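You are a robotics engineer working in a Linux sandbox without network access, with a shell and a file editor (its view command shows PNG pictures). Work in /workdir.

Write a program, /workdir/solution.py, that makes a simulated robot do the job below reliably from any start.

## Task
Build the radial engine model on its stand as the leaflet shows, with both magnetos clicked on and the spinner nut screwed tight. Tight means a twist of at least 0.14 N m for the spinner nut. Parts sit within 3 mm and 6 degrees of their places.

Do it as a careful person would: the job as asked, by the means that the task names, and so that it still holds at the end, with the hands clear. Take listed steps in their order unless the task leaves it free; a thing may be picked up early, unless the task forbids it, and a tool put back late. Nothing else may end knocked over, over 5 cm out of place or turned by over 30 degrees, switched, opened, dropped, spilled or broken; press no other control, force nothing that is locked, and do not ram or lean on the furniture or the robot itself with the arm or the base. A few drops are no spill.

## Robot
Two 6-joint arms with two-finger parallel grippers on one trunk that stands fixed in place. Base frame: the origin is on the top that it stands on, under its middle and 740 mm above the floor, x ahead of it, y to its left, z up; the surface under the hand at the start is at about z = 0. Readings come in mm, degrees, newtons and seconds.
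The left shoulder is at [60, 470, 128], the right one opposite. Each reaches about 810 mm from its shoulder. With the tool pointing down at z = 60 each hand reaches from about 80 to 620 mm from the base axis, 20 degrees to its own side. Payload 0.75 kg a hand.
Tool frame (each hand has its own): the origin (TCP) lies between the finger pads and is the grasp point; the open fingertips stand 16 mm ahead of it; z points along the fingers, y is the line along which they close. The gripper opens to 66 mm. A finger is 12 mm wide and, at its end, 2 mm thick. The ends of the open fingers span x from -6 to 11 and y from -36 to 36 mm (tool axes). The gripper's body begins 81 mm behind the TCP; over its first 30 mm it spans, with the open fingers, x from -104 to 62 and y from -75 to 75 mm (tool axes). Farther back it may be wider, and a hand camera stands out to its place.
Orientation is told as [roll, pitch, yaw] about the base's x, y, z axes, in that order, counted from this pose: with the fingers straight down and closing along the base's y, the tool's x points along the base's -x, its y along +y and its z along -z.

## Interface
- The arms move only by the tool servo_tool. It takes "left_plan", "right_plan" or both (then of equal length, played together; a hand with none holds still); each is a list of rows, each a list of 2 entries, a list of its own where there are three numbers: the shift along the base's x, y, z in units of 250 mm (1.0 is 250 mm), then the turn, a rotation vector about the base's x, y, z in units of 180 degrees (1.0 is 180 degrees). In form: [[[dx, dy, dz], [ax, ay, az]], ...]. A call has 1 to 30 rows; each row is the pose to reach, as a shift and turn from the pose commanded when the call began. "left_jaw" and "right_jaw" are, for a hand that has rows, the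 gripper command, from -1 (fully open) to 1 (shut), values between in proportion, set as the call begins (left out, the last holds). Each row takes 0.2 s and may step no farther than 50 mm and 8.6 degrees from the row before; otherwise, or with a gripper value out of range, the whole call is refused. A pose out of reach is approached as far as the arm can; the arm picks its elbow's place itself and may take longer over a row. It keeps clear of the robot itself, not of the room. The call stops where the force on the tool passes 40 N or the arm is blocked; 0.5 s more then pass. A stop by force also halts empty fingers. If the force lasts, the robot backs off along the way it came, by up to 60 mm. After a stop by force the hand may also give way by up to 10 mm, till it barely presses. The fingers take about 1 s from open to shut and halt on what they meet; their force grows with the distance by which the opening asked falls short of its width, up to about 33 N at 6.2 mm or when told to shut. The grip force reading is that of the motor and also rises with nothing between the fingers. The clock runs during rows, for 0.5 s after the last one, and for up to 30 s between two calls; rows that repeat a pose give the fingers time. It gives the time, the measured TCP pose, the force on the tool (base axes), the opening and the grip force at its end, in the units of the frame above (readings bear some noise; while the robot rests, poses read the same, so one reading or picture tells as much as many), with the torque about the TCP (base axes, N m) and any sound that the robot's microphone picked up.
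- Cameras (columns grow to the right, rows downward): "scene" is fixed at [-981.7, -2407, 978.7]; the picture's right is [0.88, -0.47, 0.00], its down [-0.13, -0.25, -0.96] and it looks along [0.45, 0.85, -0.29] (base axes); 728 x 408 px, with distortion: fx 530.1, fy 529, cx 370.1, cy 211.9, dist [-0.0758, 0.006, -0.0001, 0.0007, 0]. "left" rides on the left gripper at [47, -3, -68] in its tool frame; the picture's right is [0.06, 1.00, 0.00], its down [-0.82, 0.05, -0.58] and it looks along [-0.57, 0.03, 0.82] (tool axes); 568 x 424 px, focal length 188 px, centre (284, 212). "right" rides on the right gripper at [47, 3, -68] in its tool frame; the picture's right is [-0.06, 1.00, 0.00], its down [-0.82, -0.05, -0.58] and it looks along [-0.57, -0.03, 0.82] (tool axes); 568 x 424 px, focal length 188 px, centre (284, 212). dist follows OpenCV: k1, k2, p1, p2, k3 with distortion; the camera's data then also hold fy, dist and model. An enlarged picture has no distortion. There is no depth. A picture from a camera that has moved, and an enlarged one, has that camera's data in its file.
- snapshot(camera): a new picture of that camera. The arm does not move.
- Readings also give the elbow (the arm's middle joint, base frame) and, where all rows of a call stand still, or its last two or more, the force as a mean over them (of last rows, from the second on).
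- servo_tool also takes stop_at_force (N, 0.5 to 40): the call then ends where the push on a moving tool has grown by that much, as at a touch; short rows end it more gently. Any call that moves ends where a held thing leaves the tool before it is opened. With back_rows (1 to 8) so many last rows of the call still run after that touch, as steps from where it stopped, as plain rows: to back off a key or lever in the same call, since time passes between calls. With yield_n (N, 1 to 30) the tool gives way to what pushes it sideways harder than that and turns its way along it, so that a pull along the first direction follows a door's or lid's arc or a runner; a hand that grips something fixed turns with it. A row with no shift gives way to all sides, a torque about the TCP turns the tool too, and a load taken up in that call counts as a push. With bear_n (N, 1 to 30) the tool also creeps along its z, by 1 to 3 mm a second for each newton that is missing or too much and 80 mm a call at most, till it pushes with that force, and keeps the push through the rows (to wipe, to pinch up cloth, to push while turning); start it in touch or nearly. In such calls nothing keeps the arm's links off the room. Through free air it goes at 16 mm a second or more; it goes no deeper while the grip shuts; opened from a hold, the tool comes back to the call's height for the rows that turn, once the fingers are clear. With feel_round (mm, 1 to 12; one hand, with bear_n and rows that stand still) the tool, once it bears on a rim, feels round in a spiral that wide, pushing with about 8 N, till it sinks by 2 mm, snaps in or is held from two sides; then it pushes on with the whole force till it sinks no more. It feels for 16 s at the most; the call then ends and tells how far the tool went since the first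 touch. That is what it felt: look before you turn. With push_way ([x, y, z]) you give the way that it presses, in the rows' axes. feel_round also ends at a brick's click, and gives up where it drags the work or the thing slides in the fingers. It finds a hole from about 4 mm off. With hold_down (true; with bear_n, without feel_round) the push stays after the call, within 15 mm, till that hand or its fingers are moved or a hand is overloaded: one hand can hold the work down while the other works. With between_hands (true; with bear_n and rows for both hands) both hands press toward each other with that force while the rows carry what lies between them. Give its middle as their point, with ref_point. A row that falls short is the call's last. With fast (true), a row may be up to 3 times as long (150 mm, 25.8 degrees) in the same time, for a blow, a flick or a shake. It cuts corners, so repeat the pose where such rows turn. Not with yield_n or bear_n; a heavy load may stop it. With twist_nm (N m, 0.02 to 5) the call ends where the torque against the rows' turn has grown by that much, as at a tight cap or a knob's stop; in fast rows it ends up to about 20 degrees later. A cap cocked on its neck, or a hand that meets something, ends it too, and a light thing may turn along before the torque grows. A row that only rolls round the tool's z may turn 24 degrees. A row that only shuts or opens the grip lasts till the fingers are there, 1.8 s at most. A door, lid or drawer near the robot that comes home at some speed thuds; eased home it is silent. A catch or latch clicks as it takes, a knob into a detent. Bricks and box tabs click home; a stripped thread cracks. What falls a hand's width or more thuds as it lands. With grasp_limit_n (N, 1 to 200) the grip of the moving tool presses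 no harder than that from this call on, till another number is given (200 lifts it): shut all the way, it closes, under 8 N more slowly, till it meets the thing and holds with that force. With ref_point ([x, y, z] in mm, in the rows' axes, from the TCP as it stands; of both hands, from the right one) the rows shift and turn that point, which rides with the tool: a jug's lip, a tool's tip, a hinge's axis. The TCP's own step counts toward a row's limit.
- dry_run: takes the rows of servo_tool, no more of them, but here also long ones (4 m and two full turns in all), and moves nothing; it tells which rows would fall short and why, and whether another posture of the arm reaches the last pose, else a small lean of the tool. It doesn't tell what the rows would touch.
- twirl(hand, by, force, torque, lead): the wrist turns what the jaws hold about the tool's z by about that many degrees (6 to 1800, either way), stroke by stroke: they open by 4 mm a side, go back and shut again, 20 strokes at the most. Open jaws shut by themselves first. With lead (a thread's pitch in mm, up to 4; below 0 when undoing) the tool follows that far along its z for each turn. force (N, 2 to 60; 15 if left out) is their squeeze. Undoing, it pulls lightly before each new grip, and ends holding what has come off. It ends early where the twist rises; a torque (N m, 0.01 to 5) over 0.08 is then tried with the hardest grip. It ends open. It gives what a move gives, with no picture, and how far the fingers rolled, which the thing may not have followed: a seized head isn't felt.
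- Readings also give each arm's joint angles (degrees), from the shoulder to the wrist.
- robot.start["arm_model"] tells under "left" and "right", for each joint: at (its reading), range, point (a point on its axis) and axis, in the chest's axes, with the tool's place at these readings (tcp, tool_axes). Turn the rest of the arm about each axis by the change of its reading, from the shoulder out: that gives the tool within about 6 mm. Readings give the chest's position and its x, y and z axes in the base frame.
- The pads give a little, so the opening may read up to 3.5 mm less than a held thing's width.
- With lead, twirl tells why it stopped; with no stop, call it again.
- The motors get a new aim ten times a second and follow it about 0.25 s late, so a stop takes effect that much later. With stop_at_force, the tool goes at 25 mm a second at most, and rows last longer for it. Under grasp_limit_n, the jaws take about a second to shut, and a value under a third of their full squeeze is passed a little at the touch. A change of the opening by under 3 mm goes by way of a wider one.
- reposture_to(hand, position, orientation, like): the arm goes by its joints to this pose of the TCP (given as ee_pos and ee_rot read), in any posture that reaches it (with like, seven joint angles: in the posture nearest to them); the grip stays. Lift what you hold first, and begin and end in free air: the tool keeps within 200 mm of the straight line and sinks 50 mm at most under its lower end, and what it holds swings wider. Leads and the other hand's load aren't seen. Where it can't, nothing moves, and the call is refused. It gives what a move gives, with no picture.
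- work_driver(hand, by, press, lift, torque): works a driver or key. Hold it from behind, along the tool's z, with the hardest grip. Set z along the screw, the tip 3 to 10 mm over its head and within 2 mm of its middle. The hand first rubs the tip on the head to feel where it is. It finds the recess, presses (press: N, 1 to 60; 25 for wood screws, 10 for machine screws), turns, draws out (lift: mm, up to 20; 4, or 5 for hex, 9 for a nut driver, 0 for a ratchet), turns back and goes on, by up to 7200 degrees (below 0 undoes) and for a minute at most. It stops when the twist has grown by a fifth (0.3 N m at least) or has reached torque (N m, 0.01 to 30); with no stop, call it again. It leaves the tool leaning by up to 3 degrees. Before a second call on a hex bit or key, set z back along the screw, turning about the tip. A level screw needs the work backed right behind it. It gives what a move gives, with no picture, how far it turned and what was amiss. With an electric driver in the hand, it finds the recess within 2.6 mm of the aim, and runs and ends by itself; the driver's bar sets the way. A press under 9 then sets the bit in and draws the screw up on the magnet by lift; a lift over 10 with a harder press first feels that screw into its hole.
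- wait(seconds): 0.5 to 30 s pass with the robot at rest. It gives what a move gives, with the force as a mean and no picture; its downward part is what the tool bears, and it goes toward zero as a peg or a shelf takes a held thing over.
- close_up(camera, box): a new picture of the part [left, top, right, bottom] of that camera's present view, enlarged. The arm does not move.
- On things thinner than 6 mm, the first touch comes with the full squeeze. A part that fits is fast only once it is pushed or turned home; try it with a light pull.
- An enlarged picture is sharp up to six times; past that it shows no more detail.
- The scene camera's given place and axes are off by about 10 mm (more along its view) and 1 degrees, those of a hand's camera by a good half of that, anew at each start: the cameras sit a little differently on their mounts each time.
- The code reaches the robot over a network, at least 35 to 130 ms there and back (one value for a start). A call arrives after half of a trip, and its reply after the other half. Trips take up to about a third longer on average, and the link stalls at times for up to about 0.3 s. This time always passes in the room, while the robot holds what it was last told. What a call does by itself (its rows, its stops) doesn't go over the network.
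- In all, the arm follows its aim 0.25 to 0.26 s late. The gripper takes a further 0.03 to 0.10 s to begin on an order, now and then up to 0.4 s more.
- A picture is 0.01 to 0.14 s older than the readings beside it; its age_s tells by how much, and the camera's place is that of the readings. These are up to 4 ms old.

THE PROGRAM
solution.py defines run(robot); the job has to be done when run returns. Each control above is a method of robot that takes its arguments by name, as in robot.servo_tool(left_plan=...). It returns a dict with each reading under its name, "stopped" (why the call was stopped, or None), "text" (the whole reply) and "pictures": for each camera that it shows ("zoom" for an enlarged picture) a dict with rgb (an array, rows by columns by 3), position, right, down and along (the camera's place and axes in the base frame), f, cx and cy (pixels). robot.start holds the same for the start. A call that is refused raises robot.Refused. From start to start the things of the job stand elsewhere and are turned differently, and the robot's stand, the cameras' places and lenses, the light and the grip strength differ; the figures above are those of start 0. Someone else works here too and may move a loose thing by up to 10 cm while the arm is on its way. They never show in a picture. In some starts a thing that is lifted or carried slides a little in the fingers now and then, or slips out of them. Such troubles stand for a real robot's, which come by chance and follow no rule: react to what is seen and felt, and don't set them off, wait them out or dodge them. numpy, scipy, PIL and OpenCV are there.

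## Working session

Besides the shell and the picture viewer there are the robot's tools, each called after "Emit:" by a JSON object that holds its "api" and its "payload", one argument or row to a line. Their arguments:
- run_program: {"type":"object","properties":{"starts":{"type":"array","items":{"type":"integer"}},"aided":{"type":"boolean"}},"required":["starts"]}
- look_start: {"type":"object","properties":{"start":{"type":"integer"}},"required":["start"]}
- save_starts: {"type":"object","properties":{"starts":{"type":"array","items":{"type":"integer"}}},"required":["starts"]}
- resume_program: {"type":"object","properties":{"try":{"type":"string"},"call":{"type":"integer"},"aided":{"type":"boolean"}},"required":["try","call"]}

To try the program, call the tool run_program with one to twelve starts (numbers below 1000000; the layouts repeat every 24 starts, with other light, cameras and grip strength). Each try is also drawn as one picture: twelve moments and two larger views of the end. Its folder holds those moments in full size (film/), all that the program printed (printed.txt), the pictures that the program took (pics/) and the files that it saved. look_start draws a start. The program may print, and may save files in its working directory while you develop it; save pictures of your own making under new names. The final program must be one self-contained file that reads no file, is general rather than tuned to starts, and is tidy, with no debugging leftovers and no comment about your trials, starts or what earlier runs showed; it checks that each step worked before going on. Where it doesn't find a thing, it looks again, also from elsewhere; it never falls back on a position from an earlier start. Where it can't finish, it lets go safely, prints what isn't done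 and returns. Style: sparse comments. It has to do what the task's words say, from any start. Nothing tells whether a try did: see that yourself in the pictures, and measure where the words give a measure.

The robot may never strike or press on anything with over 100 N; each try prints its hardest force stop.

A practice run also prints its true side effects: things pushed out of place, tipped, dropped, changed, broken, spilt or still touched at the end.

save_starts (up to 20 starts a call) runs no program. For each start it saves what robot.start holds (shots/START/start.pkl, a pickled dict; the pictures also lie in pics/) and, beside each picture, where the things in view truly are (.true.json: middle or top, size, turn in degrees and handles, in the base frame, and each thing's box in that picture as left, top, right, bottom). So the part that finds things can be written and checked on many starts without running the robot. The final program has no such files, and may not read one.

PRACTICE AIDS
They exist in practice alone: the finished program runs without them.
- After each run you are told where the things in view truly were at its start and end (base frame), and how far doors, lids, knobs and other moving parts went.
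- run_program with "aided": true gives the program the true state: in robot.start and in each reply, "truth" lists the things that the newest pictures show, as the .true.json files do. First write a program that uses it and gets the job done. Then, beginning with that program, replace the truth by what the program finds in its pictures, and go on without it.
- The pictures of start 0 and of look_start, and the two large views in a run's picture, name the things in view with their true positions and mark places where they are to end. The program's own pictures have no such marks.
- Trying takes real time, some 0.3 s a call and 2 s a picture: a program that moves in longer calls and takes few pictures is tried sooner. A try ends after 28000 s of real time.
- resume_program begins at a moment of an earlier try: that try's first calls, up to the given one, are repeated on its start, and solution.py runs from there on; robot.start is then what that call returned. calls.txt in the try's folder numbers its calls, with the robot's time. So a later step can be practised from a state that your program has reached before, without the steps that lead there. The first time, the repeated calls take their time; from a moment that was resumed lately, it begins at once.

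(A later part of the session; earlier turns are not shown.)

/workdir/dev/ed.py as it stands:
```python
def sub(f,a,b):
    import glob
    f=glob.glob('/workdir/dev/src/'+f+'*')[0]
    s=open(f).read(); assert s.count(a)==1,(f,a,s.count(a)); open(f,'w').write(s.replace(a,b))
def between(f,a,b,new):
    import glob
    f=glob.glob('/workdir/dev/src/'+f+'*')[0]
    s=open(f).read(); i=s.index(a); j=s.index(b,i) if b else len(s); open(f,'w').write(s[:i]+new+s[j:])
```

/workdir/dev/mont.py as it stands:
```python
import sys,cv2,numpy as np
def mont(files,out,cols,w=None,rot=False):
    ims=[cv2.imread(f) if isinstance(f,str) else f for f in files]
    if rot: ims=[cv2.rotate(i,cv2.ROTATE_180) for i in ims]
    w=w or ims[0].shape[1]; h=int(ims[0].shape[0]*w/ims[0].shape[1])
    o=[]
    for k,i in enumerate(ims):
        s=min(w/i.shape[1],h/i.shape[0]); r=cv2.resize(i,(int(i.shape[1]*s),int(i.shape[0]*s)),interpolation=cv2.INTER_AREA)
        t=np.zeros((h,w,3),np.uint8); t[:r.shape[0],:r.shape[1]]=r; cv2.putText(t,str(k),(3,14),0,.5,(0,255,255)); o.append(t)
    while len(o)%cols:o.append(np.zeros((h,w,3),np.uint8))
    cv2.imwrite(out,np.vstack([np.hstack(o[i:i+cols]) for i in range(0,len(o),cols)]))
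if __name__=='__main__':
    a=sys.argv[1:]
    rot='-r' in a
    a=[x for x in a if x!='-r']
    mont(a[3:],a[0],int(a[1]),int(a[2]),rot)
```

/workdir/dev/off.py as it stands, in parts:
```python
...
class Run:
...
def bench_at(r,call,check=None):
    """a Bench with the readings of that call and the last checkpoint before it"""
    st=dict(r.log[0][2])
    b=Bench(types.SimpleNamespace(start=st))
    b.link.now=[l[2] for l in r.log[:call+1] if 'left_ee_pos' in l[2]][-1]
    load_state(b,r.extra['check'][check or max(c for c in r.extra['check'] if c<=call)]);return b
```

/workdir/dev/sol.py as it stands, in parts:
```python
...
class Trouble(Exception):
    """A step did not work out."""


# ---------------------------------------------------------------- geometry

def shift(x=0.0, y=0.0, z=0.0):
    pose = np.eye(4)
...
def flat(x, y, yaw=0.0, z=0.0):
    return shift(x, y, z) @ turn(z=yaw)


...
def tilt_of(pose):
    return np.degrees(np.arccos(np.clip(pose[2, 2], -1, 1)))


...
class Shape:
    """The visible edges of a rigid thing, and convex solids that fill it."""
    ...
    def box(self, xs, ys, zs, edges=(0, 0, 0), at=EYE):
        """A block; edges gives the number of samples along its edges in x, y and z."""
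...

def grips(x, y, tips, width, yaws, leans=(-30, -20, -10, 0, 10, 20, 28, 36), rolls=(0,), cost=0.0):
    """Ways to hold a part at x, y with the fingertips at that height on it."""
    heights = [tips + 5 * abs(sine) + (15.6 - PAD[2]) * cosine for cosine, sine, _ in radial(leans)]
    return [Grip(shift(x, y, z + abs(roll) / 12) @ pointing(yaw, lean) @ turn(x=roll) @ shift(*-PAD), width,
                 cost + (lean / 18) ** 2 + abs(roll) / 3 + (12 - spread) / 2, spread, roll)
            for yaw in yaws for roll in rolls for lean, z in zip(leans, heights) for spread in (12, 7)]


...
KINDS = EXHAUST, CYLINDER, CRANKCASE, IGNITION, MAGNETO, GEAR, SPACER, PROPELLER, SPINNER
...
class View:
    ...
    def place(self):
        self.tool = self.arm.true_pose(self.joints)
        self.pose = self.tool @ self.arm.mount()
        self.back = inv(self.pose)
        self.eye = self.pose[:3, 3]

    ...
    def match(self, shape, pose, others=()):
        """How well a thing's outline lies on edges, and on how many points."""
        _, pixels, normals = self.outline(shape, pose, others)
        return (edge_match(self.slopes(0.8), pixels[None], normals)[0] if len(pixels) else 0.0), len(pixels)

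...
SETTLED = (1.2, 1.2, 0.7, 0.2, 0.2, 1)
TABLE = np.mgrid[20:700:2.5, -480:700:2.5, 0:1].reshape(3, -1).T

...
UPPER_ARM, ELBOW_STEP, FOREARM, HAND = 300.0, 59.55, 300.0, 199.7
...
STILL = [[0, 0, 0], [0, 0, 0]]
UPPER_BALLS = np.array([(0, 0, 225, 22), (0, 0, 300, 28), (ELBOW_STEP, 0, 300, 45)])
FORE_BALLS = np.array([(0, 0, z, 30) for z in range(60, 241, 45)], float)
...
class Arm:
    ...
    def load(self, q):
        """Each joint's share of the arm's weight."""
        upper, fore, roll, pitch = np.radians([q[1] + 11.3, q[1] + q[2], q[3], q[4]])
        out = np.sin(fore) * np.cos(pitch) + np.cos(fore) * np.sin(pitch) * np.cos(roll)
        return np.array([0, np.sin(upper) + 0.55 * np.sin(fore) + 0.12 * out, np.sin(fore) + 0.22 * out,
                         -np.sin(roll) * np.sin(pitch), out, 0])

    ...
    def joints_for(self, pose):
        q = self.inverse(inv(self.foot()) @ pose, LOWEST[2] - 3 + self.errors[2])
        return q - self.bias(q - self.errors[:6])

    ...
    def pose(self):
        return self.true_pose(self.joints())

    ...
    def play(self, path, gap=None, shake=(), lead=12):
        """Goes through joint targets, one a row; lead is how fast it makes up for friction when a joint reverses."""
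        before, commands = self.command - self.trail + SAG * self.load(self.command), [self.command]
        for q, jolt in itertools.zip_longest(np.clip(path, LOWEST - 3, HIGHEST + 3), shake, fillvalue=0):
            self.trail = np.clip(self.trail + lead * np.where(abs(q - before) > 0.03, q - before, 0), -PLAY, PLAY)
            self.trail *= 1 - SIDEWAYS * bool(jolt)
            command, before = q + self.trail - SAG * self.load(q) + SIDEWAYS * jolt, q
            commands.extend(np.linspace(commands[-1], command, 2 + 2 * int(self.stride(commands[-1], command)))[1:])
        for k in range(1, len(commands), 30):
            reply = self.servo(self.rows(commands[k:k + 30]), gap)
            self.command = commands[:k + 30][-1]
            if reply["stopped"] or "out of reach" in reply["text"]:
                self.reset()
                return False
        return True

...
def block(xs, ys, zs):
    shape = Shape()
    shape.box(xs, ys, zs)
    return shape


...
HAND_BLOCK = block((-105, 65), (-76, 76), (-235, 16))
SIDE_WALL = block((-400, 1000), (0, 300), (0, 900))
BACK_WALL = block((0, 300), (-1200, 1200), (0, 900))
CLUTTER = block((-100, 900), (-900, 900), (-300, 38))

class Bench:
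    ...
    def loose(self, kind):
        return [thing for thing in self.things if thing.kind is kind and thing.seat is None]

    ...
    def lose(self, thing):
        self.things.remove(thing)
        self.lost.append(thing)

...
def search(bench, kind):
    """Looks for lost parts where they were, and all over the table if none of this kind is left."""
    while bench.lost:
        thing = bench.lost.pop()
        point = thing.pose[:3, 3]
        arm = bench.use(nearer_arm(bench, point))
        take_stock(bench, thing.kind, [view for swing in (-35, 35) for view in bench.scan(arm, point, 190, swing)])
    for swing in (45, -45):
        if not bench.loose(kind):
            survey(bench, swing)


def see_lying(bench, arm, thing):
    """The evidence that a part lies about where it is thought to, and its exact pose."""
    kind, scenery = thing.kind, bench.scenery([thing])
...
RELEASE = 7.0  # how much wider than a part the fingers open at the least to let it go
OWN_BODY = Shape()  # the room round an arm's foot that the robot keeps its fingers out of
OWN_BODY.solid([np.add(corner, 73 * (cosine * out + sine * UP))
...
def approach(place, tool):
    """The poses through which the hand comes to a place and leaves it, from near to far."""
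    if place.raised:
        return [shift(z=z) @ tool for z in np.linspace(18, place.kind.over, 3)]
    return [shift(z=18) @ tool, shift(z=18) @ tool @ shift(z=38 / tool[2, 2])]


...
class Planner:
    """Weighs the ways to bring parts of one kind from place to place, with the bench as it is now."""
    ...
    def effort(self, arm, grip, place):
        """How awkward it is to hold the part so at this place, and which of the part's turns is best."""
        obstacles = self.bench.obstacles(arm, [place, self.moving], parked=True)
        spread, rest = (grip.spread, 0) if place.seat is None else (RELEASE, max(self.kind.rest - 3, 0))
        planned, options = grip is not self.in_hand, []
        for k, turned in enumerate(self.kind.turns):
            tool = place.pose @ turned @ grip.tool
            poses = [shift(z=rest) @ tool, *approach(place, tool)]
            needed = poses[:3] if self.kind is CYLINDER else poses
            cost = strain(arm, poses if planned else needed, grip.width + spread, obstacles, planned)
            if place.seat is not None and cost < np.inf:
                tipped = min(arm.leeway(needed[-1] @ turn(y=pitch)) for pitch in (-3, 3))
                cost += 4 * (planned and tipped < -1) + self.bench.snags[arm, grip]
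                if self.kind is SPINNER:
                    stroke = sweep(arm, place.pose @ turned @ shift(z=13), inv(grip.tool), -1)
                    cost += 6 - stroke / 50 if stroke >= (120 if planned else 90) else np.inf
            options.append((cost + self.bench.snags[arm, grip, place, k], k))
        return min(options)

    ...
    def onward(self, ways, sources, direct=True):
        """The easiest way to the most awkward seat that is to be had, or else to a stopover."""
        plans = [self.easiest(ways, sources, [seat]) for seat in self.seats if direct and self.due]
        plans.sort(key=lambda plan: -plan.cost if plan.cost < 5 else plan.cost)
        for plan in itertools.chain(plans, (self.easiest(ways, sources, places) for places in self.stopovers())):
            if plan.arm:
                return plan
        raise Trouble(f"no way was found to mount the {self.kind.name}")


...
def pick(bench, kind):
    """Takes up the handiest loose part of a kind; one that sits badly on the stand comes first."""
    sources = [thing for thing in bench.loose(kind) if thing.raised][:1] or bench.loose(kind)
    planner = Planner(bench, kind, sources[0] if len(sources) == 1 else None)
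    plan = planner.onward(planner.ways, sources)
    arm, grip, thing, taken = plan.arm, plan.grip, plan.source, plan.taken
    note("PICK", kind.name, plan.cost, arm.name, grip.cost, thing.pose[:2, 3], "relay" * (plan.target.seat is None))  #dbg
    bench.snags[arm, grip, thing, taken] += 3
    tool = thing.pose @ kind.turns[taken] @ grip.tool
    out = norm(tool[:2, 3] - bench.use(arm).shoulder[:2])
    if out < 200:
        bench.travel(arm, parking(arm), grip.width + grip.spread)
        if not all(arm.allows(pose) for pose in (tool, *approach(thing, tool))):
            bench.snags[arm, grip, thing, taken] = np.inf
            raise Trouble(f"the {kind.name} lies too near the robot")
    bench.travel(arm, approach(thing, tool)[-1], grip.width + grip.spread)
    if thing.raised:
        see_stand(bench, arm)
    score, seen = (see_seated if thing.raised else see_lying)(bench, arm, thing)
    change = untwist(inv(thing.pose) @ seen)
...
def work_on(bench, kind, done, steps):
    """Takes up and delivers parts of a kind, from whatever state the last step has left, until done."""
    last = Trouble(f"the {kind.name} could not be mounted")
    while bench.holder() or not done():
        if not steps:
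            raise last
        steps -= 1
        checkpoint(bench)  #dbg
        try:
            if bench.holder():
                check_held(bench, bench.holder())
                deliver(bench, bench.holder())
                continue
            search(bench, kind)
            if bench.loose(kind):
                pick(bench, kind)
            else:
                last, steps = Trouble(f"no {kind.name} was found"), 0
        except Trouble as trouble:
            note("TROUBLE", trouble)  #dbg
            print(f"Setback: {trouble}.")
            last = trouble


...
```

View /tmp/m.png

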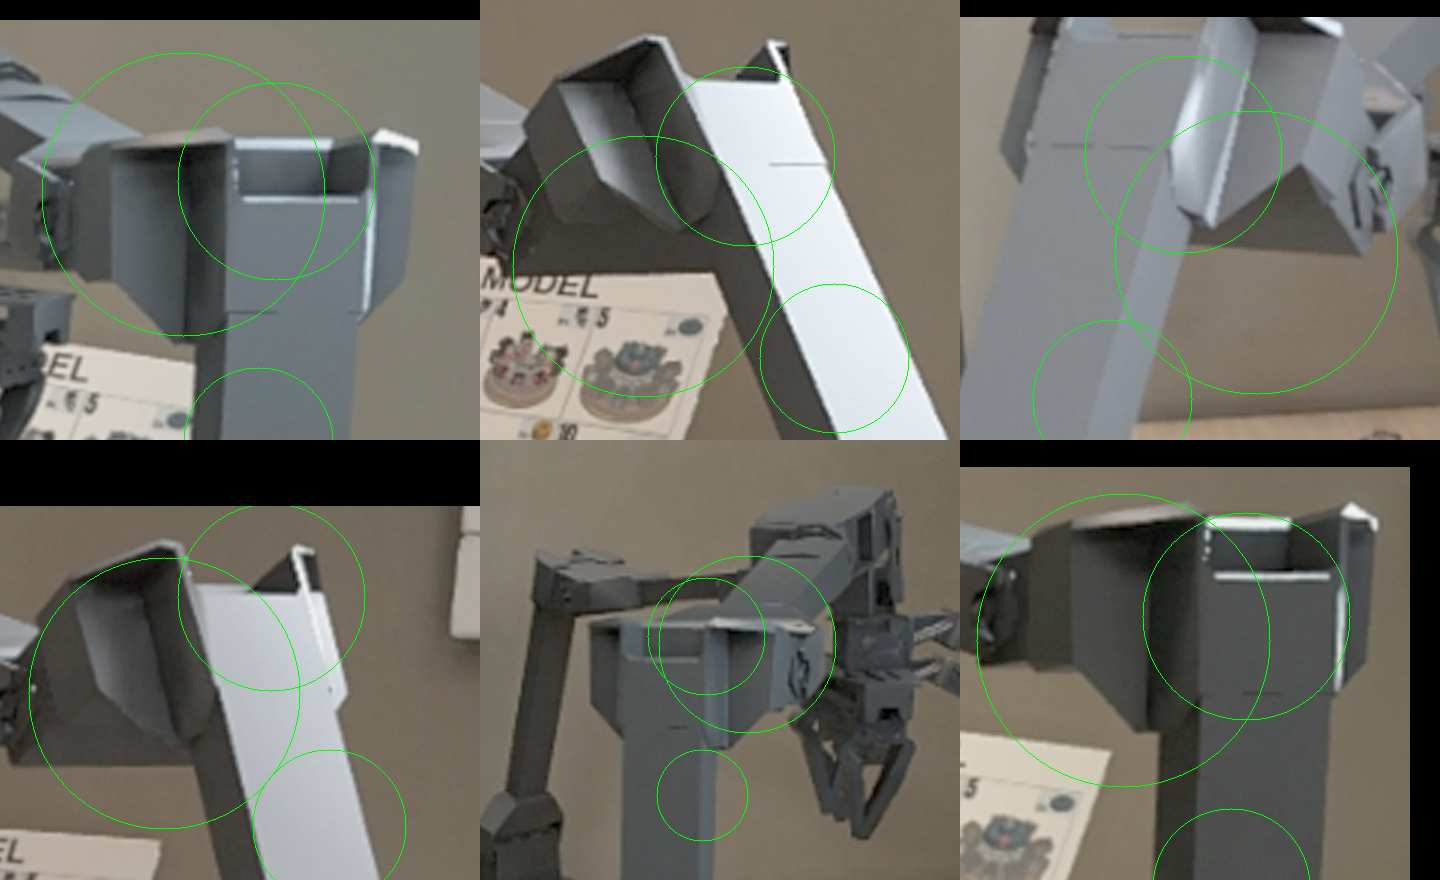

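```bash
cd /workdir/dev; cp sol.py /tmp/sol_old.py; cat build.sh; cat > /tmp/e.py <<'E'
from ed import *
sub('40','UPPER_BALLS = np.array([(0, 0, 225, 22), (0, 0, 300, 28), (ELBOW_STEP, 0, 300, 45)])',
 'UPPER_BALLS = np.array([(0, 0, 225, 22), (0, -22, 303, 22), (0, 22, 303, 22), (ELBOW_STEP, 0, 300, 45)])')
sub('40','''if reply["stopped"] or "out of reach" in reply["text"]:''','''if reply["stopped"] or "out of reach" in reply["text"] or "leant on" in reply["text"]:''')
sub('60','''SIDE_WALL = block((-400, 1000), (0, 300), (0, 900))
''','''SIDE_WALL = block((-400, 1000), (0, 300), (0, 900))
SIDE_WALL.box((-400, -20), (-14, 0), (380, 540))  # with room for its light switch
''')
sub('35','TABLE = np.mgrid[20:700:2.5,','TABLE = np.mgrid[20:730:2.5,')
sub('27','leans=(-30, -20, -10, 0, 10, 20, 28, 36)','leans=(-30, -20, -10, 0, 10, 20, 28, 36, 44, 52)')
sub('10','''    """A step did not work out."""
''','''    """A step did not work out."""


class Impasse(Trouble):
    """Repeating the step at once would not help."""
''')
sub('75','raise Trouble(f"no way was found','raise Impasse(f"no way was found')
sub('75','''            if place.seat is not None and cost < np.inf:
''','''            if place.seat is not None and tilt_of(tool) < 180 - MOUNTING_LEAN:
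                cost = np.inf
            if place.seat is not None and cost < np.inf:
''')
sub('75','''OWN_BODY = Shape()''','''MOUNTING_LEAN = 42.0  # a hand that leans farther only fetches a part
OWN_BODY = Shape()''')
sub('80','''    plan = planner.onward(planner.ways, sources)
''','''    try:
        plan = planner.onward(planner.ways, sources)
    except Impasse:
        for thing in sources:
            if not thing.raised:
                bench.lose(thing)
        raise
''')
sub('80','''            if bench.loose(kind):
                pick(bench, kind)
            else:
                last, steps = Trouble(f"no {kind.name} was found"), 0
        except Trouble as trouble:''','''            if not bench.loose(kind):
                raise Impasse(f"no {kind.name} was found")
            pick(bench, kind)
        except Impasse:
            raise
        except Trouble as trouble:''')
E
PYTHONPATH=. python3 /tmp/e.py; ./build.sh; cat > /tmp/feas.py <<'E'
import sys,importlib.util
if sys.argv[1]=='old':
    spec=importlib.util.spec_from_file_location('sol','/tmp/sol_old.py');m=importlib.util.module_from_spec(spec);sys.modules['sol']=m;spec.loader.exec_module(m)
from off import *
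import time
for d in sorted(glob.glob('/workdir/runs/03[34]_*')+glob.glob('/workdir/runs/029_start4[89]')+glob.glob('/workdir/runs/029_start5[139]')):
    r=Run(d)
    for l in open(d+'/notes.txt'):
        m=re.match(r'\[c(\d+) .*PICK (.*?) [\d.]+ (left|right) \S+ \[\s*(\S+)\s+(\S+?)\s*\]',l)
        if not m: continue
        c=int(m[1]);p=np.array([float(m[4]),float(m[5])])
        dist=min(norm(p-[60,470]),norm(p-[60,-470]))
        if 215<dist<620 or c not in r.extra['check']: continue
        b=bench_at(r,c);kind=next(k for k in KINDS if k.name==m[2])
        if not b.loose(kind): continue
        src=[min(b.loose(kind),key=lambda t:norm(t.pose[:2,3]-p))]
        t0=time.time();pl=Planner(b,kind,src[0])
        try:
            P=pl.onward(pl.ways,src);tool=P.source.pose@kind.turns[P.taken]@P.grip.tool
            q=P.arm.joints_for(approach(P.source,tool)[-1])
            print(d[-11:],c,kind.name,p.round(),round(dist),'cost %.1f'%P.cost,'lean',round(180-tilt_of(tool)),q[:2].round(),'relay'*(P.target.seat is None),'%.1fs'%(time.time()-t0))
        except Trouble as e: print(d[-11:],c,kind.name,p.round(),e)
E
(PYTHONPATH=.:$PYTHONPATH python3 /tmp/feas.py old > /tmp/old.txt &  PYTHONPATH=.:$PYTHONPATH python3 /tmp/feas.py new > /tmp/new.txt; wait); paste -d'|' /tmp/old.txt <(sed 's/.*cost/cost/' /tmp/new.txt)
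```

```text
#!/bin/bash
# build.sh [exp.py] : dev build with logging ; build.sh final : clean build
cd /workdir/dev
if [ "$1" = final ]; then cat src/*.py | grep -v '#dbg$' > ../solution.py
else cat src/*.py $@ hook.py > ../solution.py; cp ../solution.py sol.py; fi
python3 -m py_compile ../solution.py
029_start48 291 cylinder [186. 339.] 182 cost 4.2 lean 0 [ 52. -30.]  0.1s|cost 4.2 lean 0 [ 52. -30.]  0.1s
029_start48 320 cylinder [180. 411.] 134 cost 13.8 lean 23 [ -8. -19.] relay 1.2s|cost 13.8 lean 23 [ -8. -19.] relay 1.3s
029_start48 323 cylinder [180. 411.] 134 cost 13.8 lean 23 [ -8. -19.] relay 1.2s|cost 13.8 lean 23 [ -8. -19.] relay 1.3s
029_start48 325 cylinder [180. 411.] 134 cost 13.8 lean 23 [ -8. -19.] relay 1.1s|cost 13.8 lean 23 [ -8. -19.] relay 1.2s
029_start48 438 magneto [ 604. -151.] 630 cost 1.8 lean 20 [31. 44.] relay 1.3s|cost 1.8 lean 20 [31. 44.] relay 1.6s
029_start49 200 cylinder [210. 367.] 182 cost 2.8 lean 0 [ 28. -24.]  0.1s|cost 2.8 lean 0 [ 28. -24.]  0.1s
029_start49 276 cylinder [112. 277.] 200 cost 1.7 lean 0 [ 71. -25.]  0.0s|cost 1.7 lean 0 [ 71. -25.]  0.0s
029_start51 323 cylinder [122. 353.] 133 cost 7.9 lean 20 [ 32. -19.] relay 1.8s|cost 7.9 lean 20 [ 32. -19.] relay 1.9s
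029_start51 497 gear housing [223. 461.] 163 cost 1.2 lean 0 [  5. -30.]  0.4s|cost 1.2 lean 0 [  5. -30.]  0.4s
029_start53 286 cylinder [110. 323.] 155 cost 8.2 lean 20 [ 39. -17.] relay 1.2s|cost 8.2 lean 20 [ 39. -17.] relay 1.2s
029_start53 331 cylinder [201. 421.] 150 cost 10.9 lean 12 [  8. -21.] relay 0.8s|cost 10.9 lean 12 [  8. -21.] relay 0.9s
029_start59 526 gear housing [259. 520.] 206 cost 1.1 lean 0 [-13. -20.]  0.5s|cost 1.1 lean 0 [-13. -20.]  0.5s
033_start50 242 cylinder [147. 281.] 208 cost 3.1 lean 0 [ 72. -23.]  0.1s|cost 3.1 lean 0 [ 72. -23.]  0.1s
033_start50 626 spinner nut [157. 371.] 139 cost 2.4 lean 20 [ 47. -14.]  1.0s|cost 2.4 lean 20 [ 47. -14.]  1.0s
033_start52 366 cylinder [238. 380.] 199 cost 1.6 lean 0 [ 30. -21.]  0.0s|cost 1.6 lean 0 [ 30. -21.]  0.0s
033_start54 282 cylinder [128. 293.] 190 cost 1.9 lean 10 [ 53. -20.]  0.0s|cost 1.9 lean 10 [ 53. -20.]  0.0s
033_start54 451 gear housing [221. 380.] 184 cost 1.2 lean 0 [ 27. -25.]  0.5s|cost 1.2 lean 0 [ 27. -25.]  0.5s
033_start55 528 spinner nut [194. 401.] 151 cost 1.5 lean 10 [ 21. -23.]  0.8s|cost 1.5 lean 10 [ 21. -23.]  0.8s
033_start56 231 cylinder [223. 567.] 190 cost 2.6 lean 0 [-35. -22.]  0.1s|cost 2.6 lean 0 [-35. -22.]  0.1s
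033_start56 259 cylinder [205. 390.] 165 cost 2.6 lean 0 [ 24. -27.]  0.1s|cost 2.6 lean 0 [ 24. -27.]  0.1s
033_start56 289 cylinder [158. 312.] 186 cost 2.8 lean 0 [ 52. -26.]  0.1s|cost 2.8 lean 0 [ 52. -26.]  0.1s
033_start57 268 cylinder [216. 345.] 200 cost 1.5 lean 0 [ 37. -21.]  0.1s|cost 1.5 lean 0 [ 37. -21.]  0.1s
033_start57 319 cylinder [107. 331.] 146 cost 1.7 lean 10 [ 62. -24.]  0.0s|cost 1.7 lean 10 [ 62. -24.]  0.0s
033_start57 478 gear housing [253. 415.] 201 cost 1.1 lean 0 [ 16. -21.]  0.5s|cost 1.1 lean 0 [ 16. -21.]  0.5s
033_start58 198 cylinder [ 61. 258.] 212 cost 2.3 lean 0 [ 87. -21.]  0.1s|cost 2.3 lean 0 [ 87. -21.]  0.1s
033_start58 268 cylinder [238. 363.] 207 cost 1.5 lean 0 [ 34. -21.]  0.0s|cost 1.5 lean 0 [ 34. -21.]  0.0s
033_start58 490 spinner nut [207. 491.] 148 cost 1.5 lean 10 [-10. -23.]  1.6s|cost 1.5 lean 10 [-10. -23.]  1.5s
033_start60 314 cylinder [107. 311.] 166 cost 3.8 lean 28 [108. -16.]  0.1s|cost 3.8 lean 28 [108. -16.]  0.1s
033_start65 201 cylinder [233. 466.] 173 cost 3.8 lean 0 [  3. -26.]  0.1s|cost 3.8 lean 0 [  3. -26.]  0.1s
033_start65 329 cylinder [112. 336.] 144 cost 6.9 lean 30 [72. -2.]  0.1s|cost 6.9 lean 30 [72. -2.]  0.1s
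033_start65 444 magneto [ 590. -118.] 637 cost 12.2 lean 36 [31. 32.]  0.5s|cost 12.2 lean 36 [31. 32.]  0.8s
033_start65 493 brass spacer [ 640. -134.] 671 cost 6.0 lean 36 [30. 39.]  0.4s|cost 6.0 lean 36 [30. 39.]  0.4s
033_start68 259 cylinder [247. 503.] 189 cost 1.3 lean 0 [ -6. -25.]  0.1s|cost 1.3 lean 0 [ -6. -25.]  0.1s
033_start68 470 gear housing [148. 316.] 177 cost 1.1 lean 0 [ 60. -26.]  0.5s|cost 1.1 lean 0 [ 60. -26.]  0.4s
034_start61 192 cylinder [212. 328.] 208 cost 2.7 lean 0 [ 44. -17.]  0.6s|cost 2.7 lean 0 [ 44. -17.]  0.6s
034_start61 452 brass spacer [ 633. -181.] 642 cost 4.6 lean 28 [24. 41.]  0.4s|cost 4.6 lean 28 [24. 41.]  0.4s
034_start62 233 cylinder [238. 353.] 213 cost 1.6 lean 0 [ 34. -23.]  0.1s|cost 3.5 lean 10 [ 31. -15.]  0.1s
034_start62 482 magneto [ 677. -251.] 654 cost 4.1 lean 28 [17. 42.]  0.4s|cost 4.1 lean 28 [17. 42.]  0.4s
034_start62 505 gear housing [162. 363.] 148 cost 2.7 lean 10 [ 39. -24.]  0.6s|cost 2.7 lean 20 [ 46. -13.]  0.5s
034_start62 517 gear housing [163. 363.] 148 cost 2.7 lean 20 [ 46. -14.]  0.6s|cost 2.7 lean 20 [ 46. -14.]  0.5s
034_start63 201 cylinder [218. 350.] 198 cost 2.1 lean 0 [ 34. -22.]  0.1s|cost 2.5 lean 0 [ 34. -22.]  0.1s
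034_start63 508 gear housing [269. 475.] 209 cost 1.1 lean 0 [ -1. -20.]  0.5s|cost 1.1 lean 0 [ -1. -20.]  0.5s
034_start66 193 cylinder [199. 330.] 197 cost 2.8 lean 0 [ 40. -22.]  0.1s|cost 2.8 lean 0 [ 40. -22.]  0.1s
034_start66 272 cylinder [237. 450.] 178 cost 3.0 lean 0 [ -1. -28.]  0.1s|cost 3.0 lean 0 [ -1. -28.]  0.1s
034_start67 167 cylinder [172. 294.] 209 cost 1.6 lean 0 [ 55. -23.]  0.1s|cost 1.6 lean 0 [ 55. -23.]  0.1s
034_start67 383 cylinder [191. 429.] 137 cost 12.2 lean 12 [ 10. -24.] relay 0.9s|cost 12.2 lean 12 [ 10. -24.] relay 0.9s
034_start67 612 spinner nut [255. 434.] 199 cost 1.3 lean 0 [ 11. -22.]  1.4s|cost 1.3 lean 0 [ 11. -22.]  1.4s
034_start69 317 cylinder [ 69. 271.] 199 cost 0.9 lean 0 [ 87. -26.]  0.0s|cost 0.9 lean 0 [ 87. -26.]  0.0s
034_start69 512 spinner nut [185. 455.] 126 cost 6.4 lean 20 [ 10. -18.]  1.7s|cost 6.4 lean 20 [ 10. -18.]  1.8s
034_start70 233 cylinder [252. 417.] 199 cost 2.9 lean 0 [ 22. -24.]  0.1s|cost 2.9 lean 0 [ 22. -24.]  0.1s
034_start70 288 cylinder [123. 318.] 165 cost 3.4 lean 10 [ 52. -22.]  0.1s|cost 4.0 lean 20 [ 45. -16.]  0.5s
034_start70 363 ignition ring [ 183. -311.] 201 cost 1.8 lean 0 [ 59. -33.]  0.2s|cost 1.8 lean 0 [ 59. -33.]  0.2s
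034_start71 310 cylinder [ 80. 348.] 124 cost 12.5 lean 23 [109. -18.] relay 0.9s|cost 12.5 lean 23 [109. -18.] relay 0.9s
034_start71 313 cylinder [ 80. 348.] 124 cost 12.5 lean 23 [109. -18.] relay 0.9s|cost 12.5 lean 23 [109. -18.] relay 0.9s
034_start71 315 cylinder [ 80. 348.] 124 cost 12.5 lean 23 [109. -18.] relay 0.8s|cost 12.5 lean 23 [109. -18.] relay 0.8s
034_start71 317 cylinder [ 80. 348.] 124 cost 12.5 lean 23 [109. -18.] relay 0.8s|cost 12.5 lean 23 [109. -18.] relay 0.9s
034_start71 458 gear housing [ 94. 280.] 193 cost 1.1 lean 0 [ 80. -23.]  0.5s|cost 1.1 lean 0 [ 80. -23.]  0.5s
034_start83 449 gear housing [260. 520.] 206 cost 1.1 lean 0 [-12. -21.]  0.5s|cost 1.1 lean 0 [-12. -21.]  0.5s
```

```bash
cd /workdir/dev; cat > mc.py <<'E'
import sys
from off import *
rng=np.random.default_rng(1)
D=sorted(glob.glob('/workdir/runs/03[34]_*')+glob.glob('/workdir/runs/029_start4[289]')+glob.glob('/workdir/runs/029_start5[139]'))
E=[]
for d in D:
    x=pickle.load(open(d+'/log.pkl','rb'))[2]['check'];E.append(x[min(x)]['errors'])
for d in D[int(sys.argv[1])::2]:
    r=Run(d);L=open(d+'/notes.txt').readlines()
    if '034_start66' in d: L.append('[c422 v] PICK magneto 9 right 4 [ 689 -162]')
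    for l in L:
        m=re.match(r'\[c(\d+) .*PICK (.*?) ([\d.]+) (left|right) \S+ \[\s*(\S+)\s+(\S+?)\s*\]',l)
        if not m: continue
        c=int(m[1]);p=np.array([float(m[5]),float(m[6])])
        if (float(m[3])<5.5 and 'relay' not in l) or c not in r.extra['check']: continue
        kind=next(k for k in KINDS if k.name==m[2]);res=[]
        for i in range(8):
            b=bench_at(r,c)
            if not b.loose(kind): break
            for a,e in zip(b.arms,E[rng.integers(len(E))]): a.errors=e
            b.leaflet=b.leaflet@flat(*rng.normal(0,1.5,2),rng.normal(0,.3));b.wall+=rng.normal(0,2)
            for t in b.things:
                if t.seat is None: t.pose=t.pose@flat(*rng.normal(0,1.2,2),rng.normal(0,1) if t.kind.period else rng.uniform(0,15))
            src=b.loose(kind);pl=Planner(b,kind,src[0] if len(src)==1 else None)
            try:
                P=pl.onward(pl.ways,src);res.append('%.0f'%P.cost+'r'*(P.target.seat is None))
            except Trouble as e: res.append('XXXX')
        print(d[-11:],c,kind.name,p.round(),*res,flush=True)
E
(python3 mc.py 0 > /tmp/o0.txt & python3 mc.py 1 > /tmp/o1.txt; wait); sort /tmp/o0.txt /tmp/o1.txt | grep -E 'XXXX| [12][0-9]r?( |$)'; cat /tmp/o?.txt | wc -l
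```

```text
029_start48 320 cylinder [180. 411.] 13r 15r 13r 14r 15r 16r 14r 13r
029_start48 323 cylinder [180. 411.] 15r 15r 15r 15r 16r 13r 14r 14r
029_start48 325 cylinder [180. 411.] 15r 15r 15r 16r 13r 15r 14r 15r
029_start53 331 cylinder [201. 421.] 11r 11r 11r 11r 11r 11r 11r 11r
033_start50 552 brass spacer [ 565. -253.] 10 10 10 10 10 6 6 10
033_start50 555 brass spacer [ 562. -254.] 10 10 10 10 10 10 6 10
033_start50 557 brass spacer [ 562. -255.] 6 6 6 6 6 10 10 10
033_start50 559 brass spacer [ 562. -255.] 10 6 10 6 6 10 10 10
033_start50 561 brass spacer [ 562. -254.] 6 6 6 10 6 6 10 10
033_start50 563 brass spacer [ 562. -254.] 6 10 10 10 6 6 6 6
033_start50 565 brass spacer [ 562. -255.] 10 6 10 10 6 10 10 10
033_start50 567 brass spacer [ 562. -254.] 6 10 10 6 10 6 10 6
033_start54 313 cylinder [337. 159.] 10 6r 6r 6r 6r 6r 6r 6r
033_start65 444 magneto [ 590. -118.] 12 12 12 12 12 12 12 12
034_start63 328 cylinder [608. 294.] 12r 12r 12r 13r 12r 12r 12r 12r
034_start67 383 cylinder [191. 429.] 11r 11r 11r 11r 11r 11r 12r 11r
034_start71 310 cylinder [ 80. 348.] 12r 13r 12r 12r 13r 12r 13r 12r
034_start71 313 cylinder [ 80. 348.] 13r 13r 13r 12r 12r 12r 12r 12r
034_start71 315 cylinder [ 80. 348.] 12r 15r 14r 12r 12r 12r 12r 13r
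034_start71 317 cylinder [ 80. 348.] 13r 13r 12r 12r 12r 12r 13r 12r
50
```

```bash
cd /workdir/dev; grep -h magneto /tmp/o?.txt; cp -r src bak/src_035
```

```text
029_start42 422 magneto [ 690. -163.] 9r 9 8r 8r 9r 9r 8r 9r
029_start49 397 magneto [ 367. -289.] 7 7 7 7 7 7 7 7
029_start53 460 magneto [ 537. -246.] 6 6 6 6 6 6 6 6
033_start56 434 magneto [ 501. -190.] 0r 0r 0r 0r 0r 0r 0r 0r
033_start65 444 magneto [ 590. -118.] 12 12 12 12 12 12 12 12
034_start61 407 magneto [ 238. -275.] 6 6 6 5 6 6 6 5
034_start66 422 magneto [ 689. -162.] 8r 9r 9r 9r 8r 9r 9 9r
029_start48 438 magneto [ 604. -151.] 2r 2r 2r 2r 2r 2r 2r 2r
029_start51 457 magneto [ 599. -166.] 8 8 8 8 8 8 8 8
033_start55 419 magneto [ 599. -287.] 6 6 6 6 6 6 6 6
033_start57 455 magneto [ 484. -268.] 6 6 6 6 6 6 6 6
```

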